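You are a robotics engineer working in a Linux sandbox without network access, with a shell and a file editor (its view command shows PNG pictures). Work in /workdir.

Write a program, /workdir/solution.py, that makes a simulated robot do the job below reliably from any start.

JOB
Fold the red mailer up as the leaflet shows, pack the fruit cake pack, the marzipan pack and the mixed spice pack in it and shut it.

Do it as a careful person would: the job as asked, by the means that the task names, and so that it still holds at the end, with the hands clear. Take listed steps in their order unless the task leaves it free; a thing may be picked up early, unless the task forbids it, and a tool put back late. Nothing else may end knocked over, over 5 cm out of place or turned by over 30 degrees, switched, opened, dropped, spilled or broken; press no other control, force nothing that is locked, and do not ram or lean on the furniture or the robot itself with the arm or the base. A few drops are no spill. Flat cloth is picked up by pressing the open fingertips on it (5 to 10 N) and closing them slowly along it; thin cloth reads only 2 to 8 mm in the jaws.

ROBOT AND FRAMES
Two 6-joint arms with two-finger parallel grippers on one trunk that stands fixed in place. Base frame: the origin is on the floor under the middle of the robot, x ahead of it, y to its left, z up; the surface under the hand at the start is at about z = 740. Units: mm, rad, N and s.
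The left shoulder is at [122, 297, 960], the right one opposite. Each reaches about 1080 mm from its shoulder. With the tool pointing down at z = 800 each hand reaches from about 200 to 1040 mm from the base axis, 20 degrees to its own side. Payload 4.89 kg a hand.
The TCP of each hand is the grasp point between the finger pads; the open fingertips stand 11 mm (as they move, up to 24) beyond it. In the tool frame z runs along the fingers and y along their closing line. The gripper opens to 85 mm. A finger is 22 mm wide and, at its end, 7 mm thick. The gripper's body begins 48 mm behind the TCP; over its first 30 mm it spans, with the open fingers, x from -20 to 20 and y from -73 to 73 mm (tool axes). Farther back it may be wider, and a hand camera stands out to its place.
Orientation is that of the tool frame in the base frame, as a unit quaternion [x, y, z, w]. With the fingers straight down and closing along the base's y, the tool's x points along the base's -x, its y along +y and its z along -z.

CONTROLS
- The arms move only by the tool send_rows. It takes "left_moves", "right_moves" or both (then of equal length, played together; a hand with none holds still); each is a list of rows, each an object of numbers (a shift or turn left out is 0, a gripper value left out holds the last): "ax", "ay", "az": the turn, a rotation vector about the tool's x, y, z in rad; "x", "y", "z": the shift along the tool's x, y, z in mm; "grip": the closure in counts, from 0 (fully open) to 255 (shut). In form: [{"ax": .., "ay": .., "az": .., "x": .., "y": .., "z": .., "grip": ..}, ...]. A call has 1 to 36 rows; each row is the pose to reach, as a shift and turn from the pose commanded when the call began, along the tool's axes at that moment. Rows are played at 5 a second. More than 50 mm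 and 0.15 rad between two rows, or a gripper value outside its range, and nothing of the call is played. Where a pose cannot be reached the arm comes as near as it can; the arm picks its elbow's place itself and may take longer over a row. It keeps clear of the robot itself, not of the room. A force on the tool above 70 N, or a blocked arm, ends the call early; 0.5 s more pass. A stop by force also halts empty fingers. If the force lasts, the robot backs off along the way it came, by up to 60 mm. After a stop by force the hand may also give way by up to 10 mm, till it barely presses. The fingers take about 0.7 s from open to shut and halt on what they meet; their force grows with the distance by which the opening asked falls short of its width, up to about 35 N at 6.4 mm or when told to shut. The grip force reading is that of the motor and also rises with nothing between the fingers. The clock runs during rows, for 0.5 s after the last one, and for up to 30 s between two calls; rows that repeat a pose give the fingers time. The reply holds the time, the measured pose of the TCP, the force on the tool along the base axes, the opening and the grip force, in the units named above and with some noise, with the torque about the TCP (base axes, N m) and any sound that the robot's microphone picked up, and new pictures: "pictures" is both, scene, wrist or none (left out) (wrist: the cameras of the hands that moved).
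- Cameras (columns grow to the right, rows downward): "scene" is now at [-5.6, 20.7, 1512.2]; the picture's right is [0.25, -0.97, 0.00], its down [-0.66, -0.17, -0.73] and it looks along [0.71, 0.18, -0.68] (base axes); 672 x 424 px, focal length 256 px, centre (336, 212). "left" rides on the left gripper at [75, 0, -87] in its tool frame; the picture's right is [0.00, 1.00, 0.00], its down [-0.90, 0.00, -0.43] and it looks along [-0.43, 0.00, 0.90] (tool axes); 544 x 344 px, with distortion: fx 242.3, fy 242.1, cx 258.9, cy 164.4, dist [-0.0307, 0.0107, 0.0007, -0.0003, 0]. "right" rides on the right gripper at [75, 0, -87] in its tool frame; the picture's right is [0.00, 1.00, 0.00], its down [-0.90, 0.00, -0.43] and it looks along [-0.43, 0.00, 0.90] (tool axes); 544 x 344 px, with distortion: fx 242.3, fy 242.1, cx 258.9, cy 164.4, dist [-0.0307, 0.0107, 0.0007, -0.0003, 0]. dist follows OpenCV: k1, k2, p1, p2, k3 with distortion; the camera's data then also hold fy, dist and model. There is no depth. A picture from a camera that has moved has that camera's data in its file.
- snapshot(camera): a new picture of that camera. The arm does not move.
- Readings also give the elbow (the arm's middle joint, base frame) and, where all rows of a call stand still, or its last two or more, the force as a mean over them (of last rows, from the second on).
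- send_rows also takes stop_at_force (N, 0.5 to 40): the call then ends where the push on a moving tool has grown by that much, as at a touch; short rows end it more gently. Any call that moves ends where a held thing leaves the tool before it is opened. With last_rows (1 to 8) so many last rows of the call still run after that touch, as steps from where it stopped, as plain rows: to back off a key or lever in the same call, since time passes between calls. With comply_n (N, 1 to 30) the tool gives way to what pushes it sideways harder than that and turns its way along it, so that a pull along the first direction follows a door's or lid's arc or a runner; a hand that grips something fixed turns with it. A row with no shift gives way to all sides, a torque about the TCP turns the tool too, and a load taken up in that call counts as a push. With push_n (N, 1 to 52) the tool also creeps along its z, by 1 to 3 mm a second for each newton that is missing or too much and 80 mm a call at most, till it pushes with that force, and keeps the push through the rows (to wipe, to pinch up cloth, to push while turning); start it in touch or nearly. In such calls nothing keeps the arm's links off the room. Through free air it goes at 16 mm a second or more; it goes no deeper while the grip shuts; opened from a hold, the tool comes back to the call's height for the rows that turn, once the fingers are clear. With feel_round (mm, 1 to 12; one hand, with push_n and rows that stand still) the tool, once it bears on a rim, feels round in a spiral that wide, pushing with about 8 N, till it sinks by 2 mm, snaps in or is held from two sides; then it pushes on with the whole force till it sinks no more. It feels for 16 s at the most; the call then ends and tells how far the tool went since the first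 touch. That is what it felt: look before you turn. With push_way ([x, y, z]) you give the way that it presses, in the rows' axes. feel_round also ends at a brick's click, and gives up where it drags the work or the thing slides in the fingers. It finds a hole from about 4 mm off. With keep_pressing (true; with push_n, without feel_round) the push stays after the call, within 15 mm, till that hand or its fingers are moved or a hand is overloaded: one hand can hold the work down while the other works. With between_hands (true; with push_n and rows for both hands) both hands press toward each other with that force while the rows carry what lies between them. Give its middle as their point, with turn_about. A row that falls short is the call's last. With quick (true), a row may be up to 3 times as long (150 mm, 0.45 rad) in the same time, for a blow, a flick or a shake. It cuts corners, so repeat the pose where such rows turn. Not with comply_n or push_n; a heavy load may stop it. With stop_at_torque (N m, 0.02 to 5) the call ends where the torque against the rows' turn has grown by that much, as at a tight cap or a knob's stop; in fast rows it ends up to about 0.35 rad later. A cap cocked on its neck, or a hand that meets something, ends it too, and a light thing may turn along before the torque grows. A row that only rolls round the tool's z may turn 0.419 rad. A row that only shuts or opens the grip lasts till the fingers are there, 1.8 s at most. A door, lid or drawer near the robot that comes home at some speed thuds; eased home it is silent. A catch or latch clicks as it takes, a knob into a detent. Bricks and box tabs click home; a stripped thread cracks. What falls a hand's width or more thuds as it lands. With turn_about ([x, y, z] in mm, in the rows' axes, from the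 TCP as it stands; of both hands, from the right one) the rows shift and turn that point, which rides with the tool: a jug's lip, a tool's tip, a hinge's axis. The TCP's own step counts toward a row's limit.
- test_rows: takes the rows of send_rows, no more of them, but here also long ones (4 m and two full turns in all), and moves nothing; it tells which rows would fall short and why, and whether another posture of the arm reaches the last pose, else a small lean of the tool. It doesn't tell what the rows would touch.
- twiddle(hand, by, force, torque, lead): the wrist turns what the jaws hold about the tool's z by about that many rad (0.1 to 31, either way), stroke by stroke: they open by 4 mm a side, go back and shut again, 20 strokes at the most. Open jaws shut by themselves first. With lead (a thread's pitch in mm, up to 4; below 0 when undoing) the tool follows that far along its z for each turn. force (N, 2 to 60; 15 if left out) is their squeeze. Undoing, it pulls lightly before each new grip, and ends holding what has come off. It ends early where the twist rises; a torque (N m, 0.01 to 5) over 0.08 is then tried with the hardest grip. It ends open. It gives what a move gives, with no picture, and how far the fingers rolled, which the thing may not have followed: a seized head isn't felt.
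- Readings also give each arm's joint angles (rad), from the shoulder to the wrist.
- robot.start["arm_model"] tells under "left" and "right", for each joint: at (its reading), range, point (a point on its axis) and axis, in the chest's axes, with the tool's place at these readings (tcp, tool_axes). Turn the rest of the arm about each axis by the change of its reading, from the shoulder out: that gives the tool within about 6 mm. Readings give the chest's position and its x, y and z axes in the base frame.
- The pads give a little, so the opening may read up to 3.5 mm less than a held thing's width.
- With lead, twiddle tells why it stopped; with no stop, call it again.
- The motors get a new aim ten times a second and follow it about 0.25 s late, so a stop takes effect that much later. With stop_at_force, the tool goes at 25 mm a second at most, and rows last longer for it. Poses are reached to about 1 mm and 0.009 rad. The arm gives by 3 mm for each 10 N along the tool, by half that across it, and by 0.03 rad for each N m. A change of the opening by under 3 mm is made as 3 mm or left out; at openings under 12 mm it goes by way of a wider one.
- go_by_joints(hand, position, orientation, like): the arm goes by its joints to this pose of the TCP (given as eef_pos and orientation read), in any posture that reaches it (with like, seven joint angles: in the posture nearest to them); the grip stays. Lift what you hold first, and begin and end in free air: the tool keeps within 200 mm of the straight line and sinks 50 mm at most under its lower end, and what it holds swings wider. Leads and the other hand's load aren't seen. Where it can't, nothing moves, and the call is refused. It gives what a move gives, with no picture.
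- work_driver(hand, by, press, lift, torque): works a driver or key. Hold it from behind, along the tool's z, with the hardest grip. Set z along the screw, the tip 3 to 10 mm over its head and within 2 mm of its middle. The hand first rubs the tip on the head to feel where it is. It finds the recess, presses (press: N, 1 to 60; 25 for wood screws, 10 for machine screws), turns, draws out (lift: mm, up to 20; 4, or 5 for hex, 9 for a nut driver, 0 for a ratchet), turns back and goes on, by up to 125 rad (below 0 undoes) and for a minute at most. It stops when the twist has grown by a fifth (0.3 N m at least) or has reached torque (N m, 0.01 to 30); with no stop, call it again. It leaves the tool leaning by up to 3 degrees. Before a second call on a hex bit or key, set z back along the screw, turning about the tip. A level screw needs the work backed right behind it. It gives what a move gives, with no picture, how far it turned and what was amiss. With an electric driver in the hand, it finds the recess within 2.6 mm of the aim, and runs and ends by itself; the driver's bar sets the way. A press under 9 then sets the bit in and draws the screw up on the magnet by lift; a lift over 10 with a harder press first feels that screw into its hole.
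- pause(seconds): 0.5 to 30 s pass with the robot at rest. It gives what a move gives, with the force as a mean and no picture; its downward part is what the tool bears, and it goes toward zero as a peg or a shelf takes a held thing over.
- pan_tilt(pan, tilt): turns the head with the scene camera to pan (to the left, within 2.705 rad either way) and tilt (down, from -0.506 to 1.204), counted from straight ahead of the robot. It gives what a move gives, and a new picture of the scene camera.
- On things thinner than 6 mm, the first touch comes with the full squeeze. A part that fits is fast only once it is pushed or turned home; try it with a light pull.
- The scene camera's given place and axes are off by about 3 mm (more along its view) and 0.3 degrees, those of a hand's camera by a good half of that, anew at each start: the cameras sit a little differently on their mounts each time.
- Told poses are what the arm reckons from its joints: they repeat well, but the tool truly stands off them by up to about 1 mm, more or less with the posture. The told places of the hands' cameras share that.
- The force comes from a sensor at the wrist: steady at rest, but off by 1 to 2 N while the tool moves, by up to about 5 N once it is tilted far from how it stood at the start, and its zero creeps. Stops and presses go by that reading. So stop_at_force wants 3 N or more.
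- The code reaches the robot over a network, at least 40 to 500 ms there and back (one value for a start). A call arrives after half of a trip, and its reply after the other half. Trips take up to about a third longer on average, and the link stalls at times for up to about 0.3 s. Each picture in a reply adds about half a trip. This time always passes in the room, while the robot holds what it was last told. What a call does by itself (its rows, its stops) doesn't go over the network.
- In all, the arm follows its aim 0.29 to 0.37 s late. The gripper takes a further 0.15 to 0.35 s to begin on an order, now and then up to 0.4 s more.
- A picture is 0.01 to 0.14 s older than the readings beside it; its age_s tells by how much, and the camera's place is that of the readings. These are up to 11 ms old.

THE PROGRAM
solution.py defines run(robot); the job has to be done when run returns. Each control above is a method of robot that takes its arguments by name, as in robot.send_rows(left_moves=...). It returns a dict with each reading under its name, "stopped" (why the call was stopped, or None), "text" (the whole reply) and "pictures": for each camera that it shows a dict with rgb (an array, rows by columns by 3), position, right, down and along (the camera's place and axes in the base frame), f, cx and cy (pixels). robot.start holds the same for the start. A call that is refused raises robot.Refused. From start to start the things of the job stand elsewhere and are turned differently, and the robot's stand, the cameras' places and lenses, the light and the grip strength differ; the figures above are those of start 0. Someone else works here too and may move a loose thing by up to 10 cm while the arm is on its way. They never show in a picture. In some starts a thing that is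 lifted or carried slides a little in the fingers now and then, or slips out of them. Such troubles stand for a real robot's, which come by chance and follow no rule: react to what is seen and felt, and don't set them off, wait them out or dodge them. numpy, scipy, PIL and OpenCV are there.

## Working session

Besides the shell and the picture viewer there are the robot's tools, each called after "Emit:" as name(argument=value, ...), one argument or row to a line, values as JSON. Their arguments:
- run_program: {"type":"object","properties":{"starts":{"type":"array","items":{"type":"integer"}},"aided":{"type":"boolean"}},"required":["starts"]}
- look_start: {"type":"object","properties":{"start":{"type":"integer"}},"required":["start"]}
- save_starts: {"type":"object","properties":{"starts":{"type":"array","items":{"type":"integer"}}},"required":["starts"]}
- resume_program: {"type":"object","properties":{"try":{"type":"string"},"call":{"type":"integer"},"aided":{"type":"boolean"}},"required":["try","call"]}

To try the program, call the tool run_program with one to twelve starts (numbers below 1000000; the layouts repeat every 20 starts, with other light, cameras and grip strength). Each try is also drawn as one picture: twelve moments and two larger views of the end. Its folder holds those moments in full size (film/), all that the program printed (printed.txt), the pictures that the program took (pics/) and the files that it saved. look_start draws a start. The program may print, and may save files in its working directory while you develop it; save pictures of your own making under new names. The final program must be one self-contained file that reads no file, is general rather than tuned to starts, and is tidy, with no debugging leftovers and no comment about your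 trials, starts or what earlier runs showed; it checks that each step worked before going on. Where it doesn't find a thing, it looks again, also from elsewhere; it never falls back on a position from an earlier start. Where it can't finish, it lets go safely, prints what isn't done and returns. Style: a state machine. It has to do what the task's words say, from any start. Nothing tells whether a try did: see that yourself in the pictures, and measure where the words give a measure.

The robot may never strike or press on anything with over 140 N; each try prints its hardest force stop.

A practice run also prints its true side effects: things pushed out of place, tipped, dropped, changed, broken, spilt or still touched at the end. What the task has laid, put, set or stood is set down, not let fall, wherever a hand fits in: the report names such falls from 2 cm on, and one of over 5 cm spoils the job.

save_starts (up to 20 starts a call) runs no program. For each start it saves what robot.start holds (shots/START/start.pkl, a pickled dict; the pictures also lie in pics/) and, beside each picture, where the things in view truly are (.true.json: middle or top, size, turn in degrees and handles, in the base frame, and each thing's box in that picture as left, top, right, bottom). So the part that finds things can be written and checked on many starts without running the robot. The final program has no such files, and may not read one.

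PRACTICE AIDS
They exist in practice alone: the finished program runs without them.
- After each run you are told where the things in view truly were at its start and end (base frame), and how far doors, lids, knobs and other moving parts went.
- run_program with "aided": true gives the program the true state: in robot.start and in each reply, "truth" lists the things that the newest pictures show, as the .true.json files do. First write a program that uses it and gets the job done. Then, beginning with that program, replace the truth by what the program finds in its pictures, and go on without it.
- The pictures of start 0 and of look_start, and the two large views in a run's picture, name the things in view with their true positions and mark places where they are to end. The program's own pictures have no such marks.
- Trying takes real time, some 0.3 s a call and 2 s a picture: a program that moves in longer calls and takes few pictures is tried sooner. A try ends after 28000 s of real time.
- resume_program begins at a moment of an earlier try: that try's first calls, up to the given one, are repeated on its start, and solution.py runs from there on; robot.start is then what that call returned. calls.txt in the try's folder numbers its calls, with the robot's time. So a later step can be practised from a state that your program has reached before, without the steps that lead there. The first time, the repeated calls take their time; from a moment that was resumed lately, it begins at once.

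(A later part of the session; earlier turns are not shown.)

View /workdir/m.png

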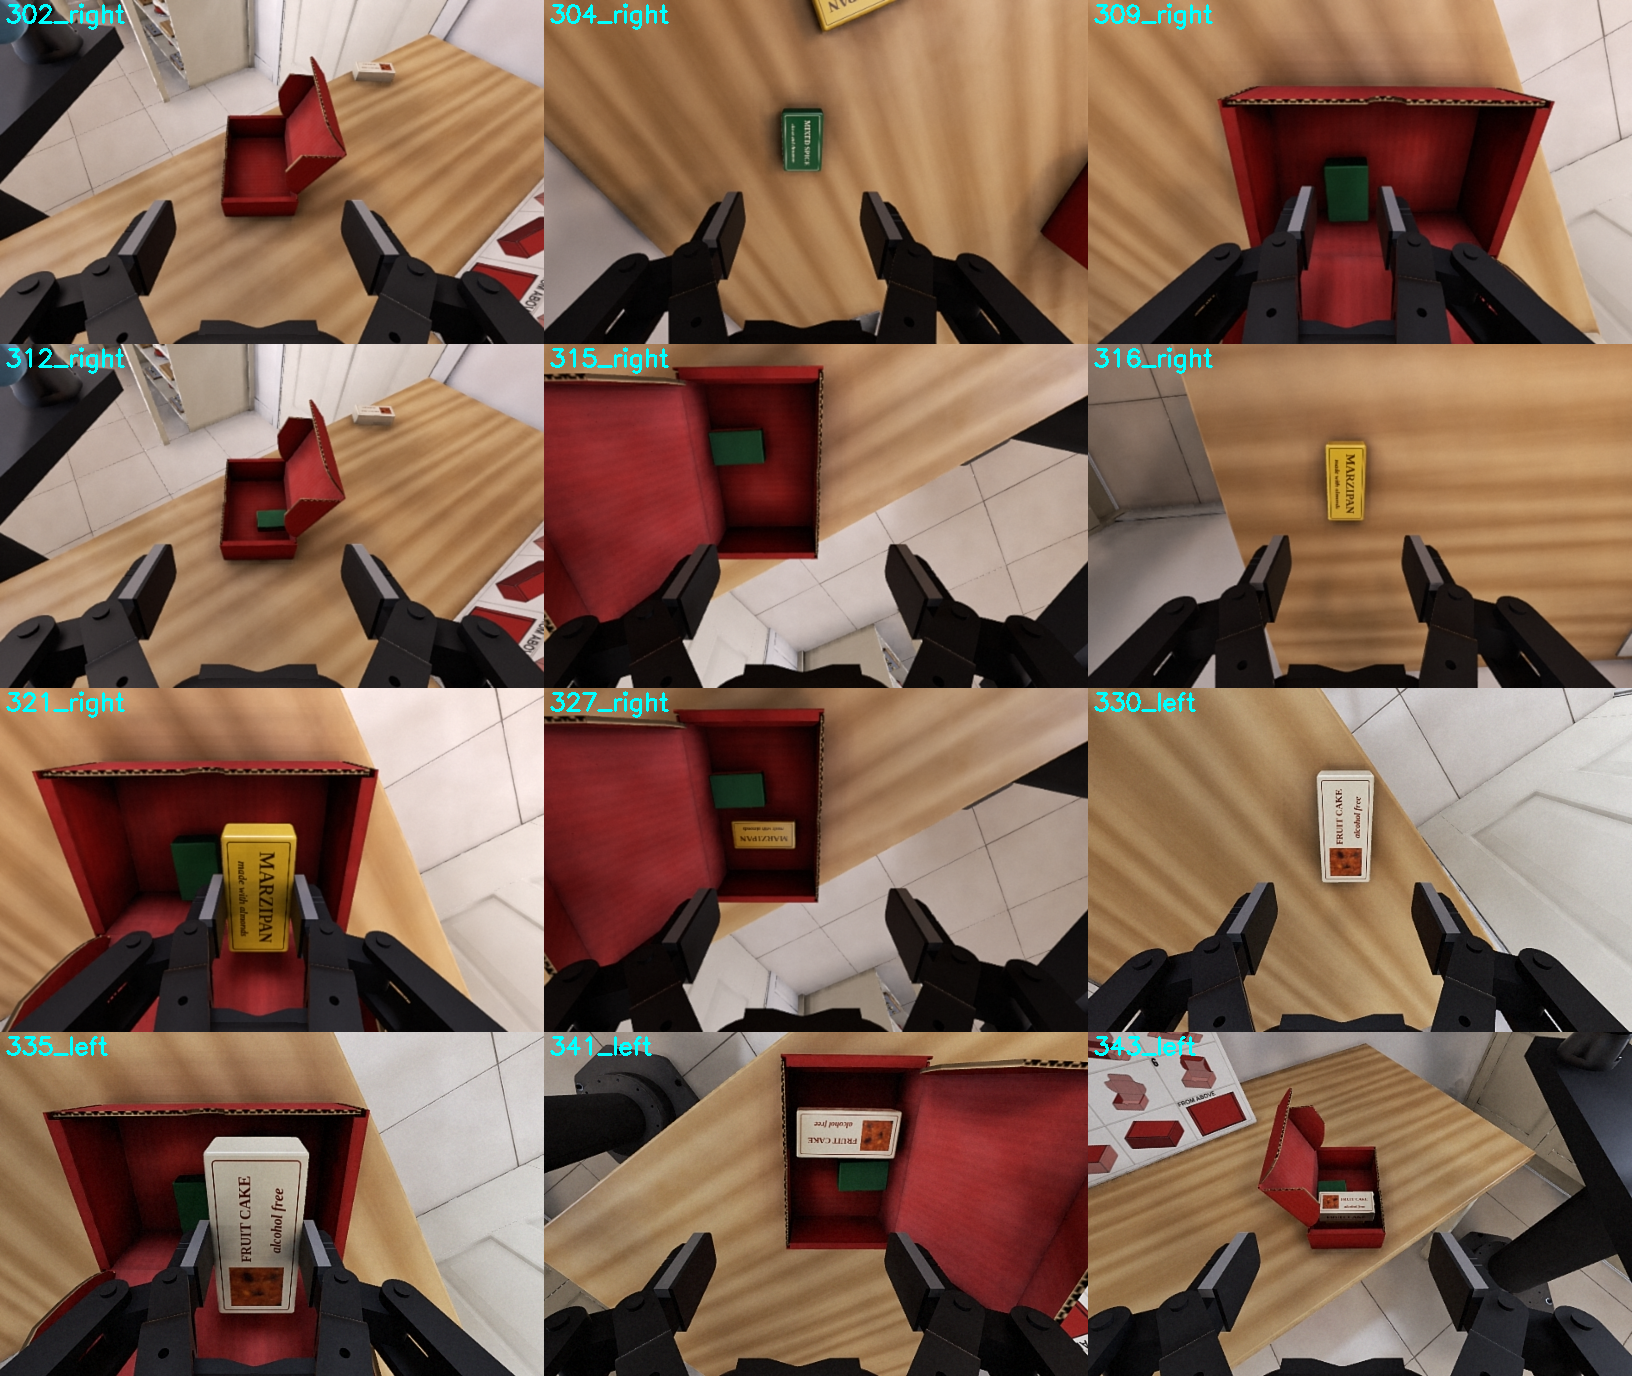

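View /workdir/runs/067_start191/film.png

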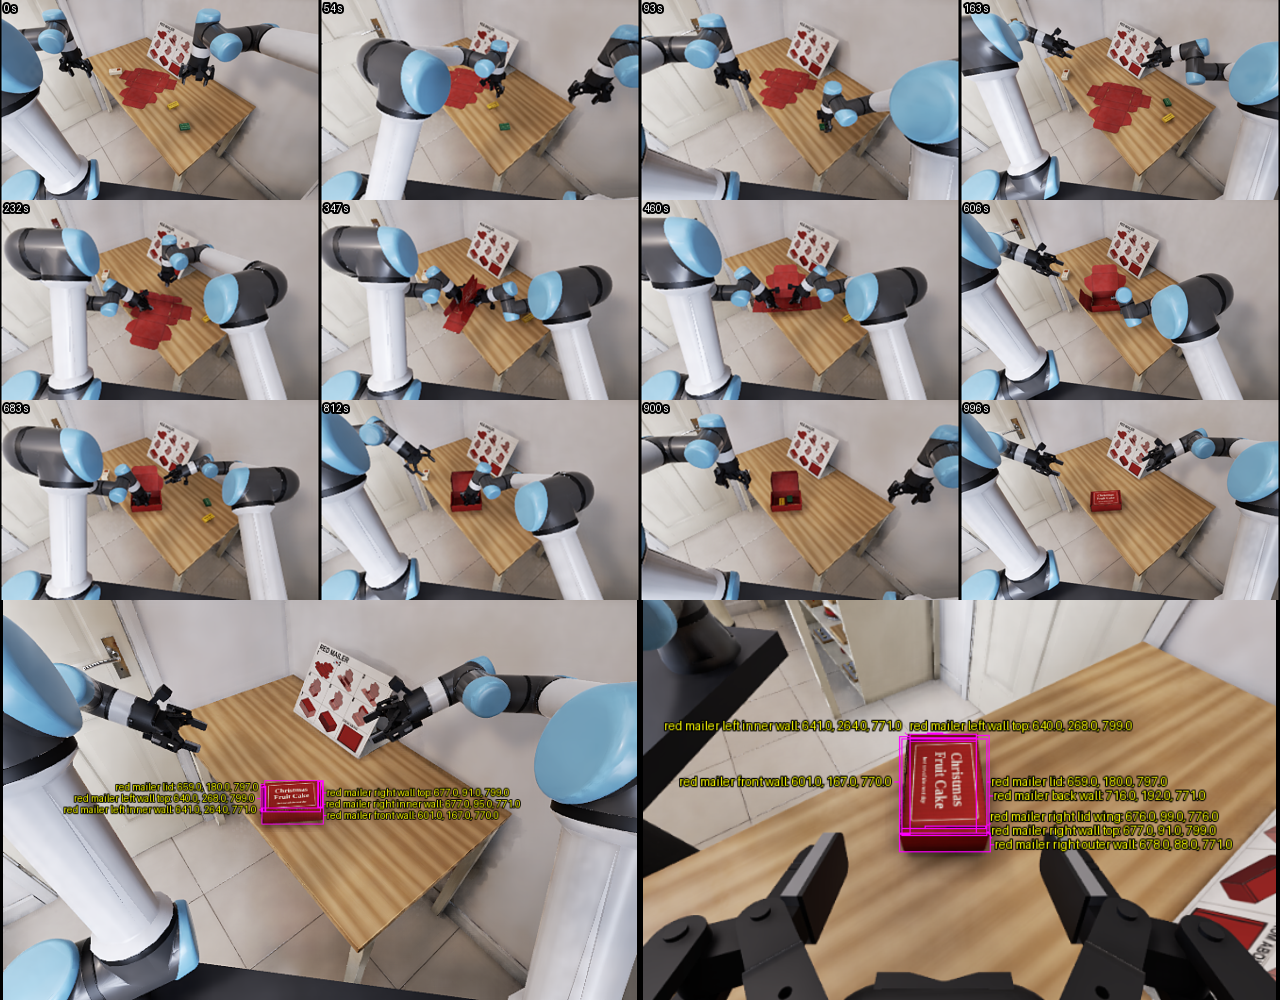

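```bash
cd /workdir && for d in runs/066_start* runs/067_start*; do echo "== $d $(cmp -s $d/solution.py solution.py && echo same-file)"; cut -c1-150 $d/printed.txt; done; grep -n "PACK_SIZES =\|WALL_HEIGHT =" -A1 solution.py; python3 - <<'E'
import cv2,numpy as np,glob,os
d='/workdir/runs/067_start191/pics/'
def crop(f,x,y,w,h,k):
    im=cv2.resize(cv2.imread(d+f+'.png')[y:y+h,x:x+w],None,fx=k,fy=k,interpolation=cv2.INTER_CUBIC)
    im=np.uint8(255*(im/255.)**0.7); cv2.putText(im,f,(5,22),0,.8,(255,255,0),2); return im
top=np.hstack([crop('343_left',150,80,160,140,3),crop('343_right',205,85,160,140,3),crop('362_right',190,85,160,140,3)])
cv2.imwrite('/workdir/m.png',top)
rows=[]
for r in ['066_start153','066_start165','066_start169','067_start187']:
    fs=sorted(glob.glob(f'/workdir/runs/{r}/pics/*.png'))
    print(r,' '.join(os.path.basename(f)[:-4].replace('_left','L').replace('_right','R').replace('_scene','S') for f in fs))
E
```

```text
== runs/066_start133 same-file
The mailer is folded, packed and shut.
== runs/066_start153 same-file
Setback in making room round the mailer: the marzipan pack is not in the fingers
Setback in packing: stopped in row 3 (right hand): the held thing left the tool; the commanded pose is now the measured one
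The mailer is folded, packed and shut.
== runs/066_start161 same-file
Setback in making room round the mailer: the marzipan pack is not in the fingers
The mailer is folded, packed and shut.
== runs/066_start164 same-file
The mailer is folded, packed and shut.
== runs/066_start165 same-file
Setback in packing: stopped in row 6 (left hand): the held thing left the tool; the commanded pose is now the measured one
The mailer is folded, packed and shut.
== runs/066_start168 same-file
The mailer is folded, packed and shut.
== runs/066_start169 same-file
Setback in making room round the mailer: stopped in row 10 (left hand): the held thing left the tool; the commanded pose is now the measured one
The mailer is folded, packed and shut.
== runs/066_start170 same-file
Setback in shutting the lid: stopped in row 2 (left hand): the held thing left the tool; the commanded pose is now the measured one
The mailer is folded, packed and shut.
== runs/066_start172 same-file
Setback in packing: the marzipan pack is not in the fingers
The mailer is folded, packed and shut.
== runs/066_start173 same-file
The mailer is folded, packed and shut.
== runs/066_start176 same-file
The mailer is folded, packed and shut.
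== runs/066_start179 same-file
The mailer is folded, packed and shut.
== runs/067_start180 same-file
Setback in making room round the mailer: the marzipan pack is not in the fingers
The mailer is folded, packed and shut.
== runs/067_start182 same-file
The mailer is folded, packed and shut.
== runs/067_start183 same-file
Setback in making room round the mailer: the fingers met the marzipan pack
The mailer is folded, packed and shut.
== runs/067_start186 same-file
Setback in making room round the mailer: the marzipan pack is not in the fingers
The mailer is folded, packed and shut.
== runs/067_start187 same-file
Setback in making room round the mailer: stopped in row 10 (left hand): the held thing left the tool; the commanded pose is now the measured one
The mailer is folded, packed and shut.
== runs/067_start191 same-file
Setback in packing: stopped in row 17 (right hand): the held thing left the tool; the commanded pose is now the measured one
The mailer is folded, packed and shut.
== runs/067_start194 same-file
Setback in packing: the marzipan pack is not in the fingers
The mailer is folded, packed and shut.
== runs/067_start195 same-file
Setback in making room round the mailer: the fruit cake pack is not in the fingers
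Setback in making room round the mailer: the fingers met the fruit cake pack
The mailer is folded, packed and shut.
== runs/067_start197 same-file
The mailer is folded, packed and shut.
== runs/067_start198 same-file
The mailer is folded, packed and shut.
== runs/067_start201 same-file
The mailer is folded, packed and shut.
== runs/067_start208 same-file
The mailer is folded, packed and shut.
328:HALF_LENGTH, HALF_WIDTH, WALL_HEIGHT = 93.4, 58.9, 58.1
329-
--
385:PACK_SIZES = {CAKE: (96.0, 44.0, 30.0), MARZIPAN: (72.0, 34.0, 18.0), SPICE: (56.0, 36.0, 20.0)}
386-
066_start153 000L 000R 000S 001L 001R 001S 004L 017L 017R 017S 020L 029L 029R 029S 032L 046L 046R 046S 050L 061L 061R 061S 064L 064S 085L 085R 085S 094L 094R 094S 113L 113R 113S 126L 126R 126S 134L 134R 134S 148L 148R 148S 162L 162R 162S 180L 180R 180S 199L 199R 199S 217L 217S 232L 232R 232S 252L 252R 252S 272L 272R 272S 288L 288R 288S 290L 296L 302L 309L 311R 318L 318R 318S 320R 325R 331R 338R 339R 344R 350R 352L 352R 352S 372L 372R 372S
066_start165 000L 000R 000S 001L 001R 001S 006L 019L 019R 019S 022L 035L 035R 035S 039L 039S 058L 058R 058S 067L 067R 067S 087L 087R 087S 100L 100R 100S 108L 108R 108S 123L 123R 123S 138L 138R 138S 158L 158R 158S 177L 177R 177S 195L 195S 210L 210R 210S 230L 230R 230S 250L 250R 250S 267L 267R 267S 269L 274L 280L 287L 288L 293L 296L 296R 296S 298L 303L 309L 316L 317L 322L 328L 331L 331R 331S 350L 350R 350S
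066_start169 000L 000R 000S 001L 001R 001S 006L 016L 016R 016S 021L 032L 032R 032S 035L 048L 048R 048S 052L 052S 074L 074R 074S 083L 083R 083S 102L 102R 102S 115L 115R 115S 123L 123R 123S 138L 138R 138S 152L 152R 152S 171L 171R 171S 190L 190R 190S 209L 209S 225L 225R 225S 245L 245R 245S 265L 265R 265S 282L 282R 282S 284L 289L 295L 302L 303L 308L 314L 321L 322L 327L 333L 336L 336R 336S 356L 356R 356S
067_start187 000L 000R 000S 001L 001R 001S 004L 015L 015R 015S 018R 030L 030R 030S 034L 034S 056L 056R 056S 065L 065R 065S 085L 085R 085S 099L 099R 099S 107L 107R 107S 122L 122R 122S 137L 137R 137S 156L 156R 156S 175L 175R 175S 193L 193S 208L 208R 208S 228L 228R 228S 248L 248R 248S 264L 264R 264S 266R 271R 277R 284R 285R 291R 298R 304R 306L 311L 318L 320L 320R 320S 340L 340R 340S
```

View /workdir/m.png

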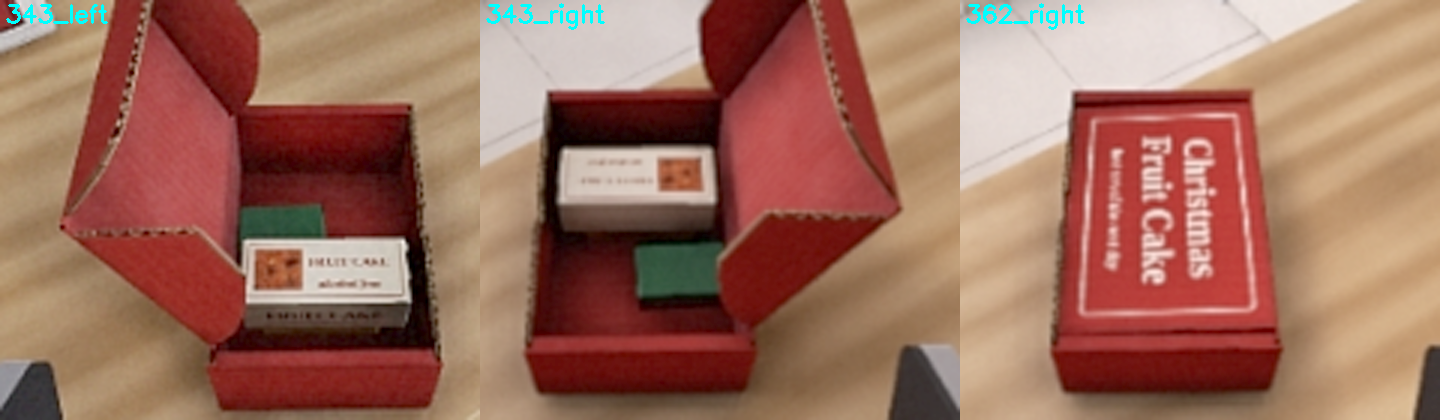

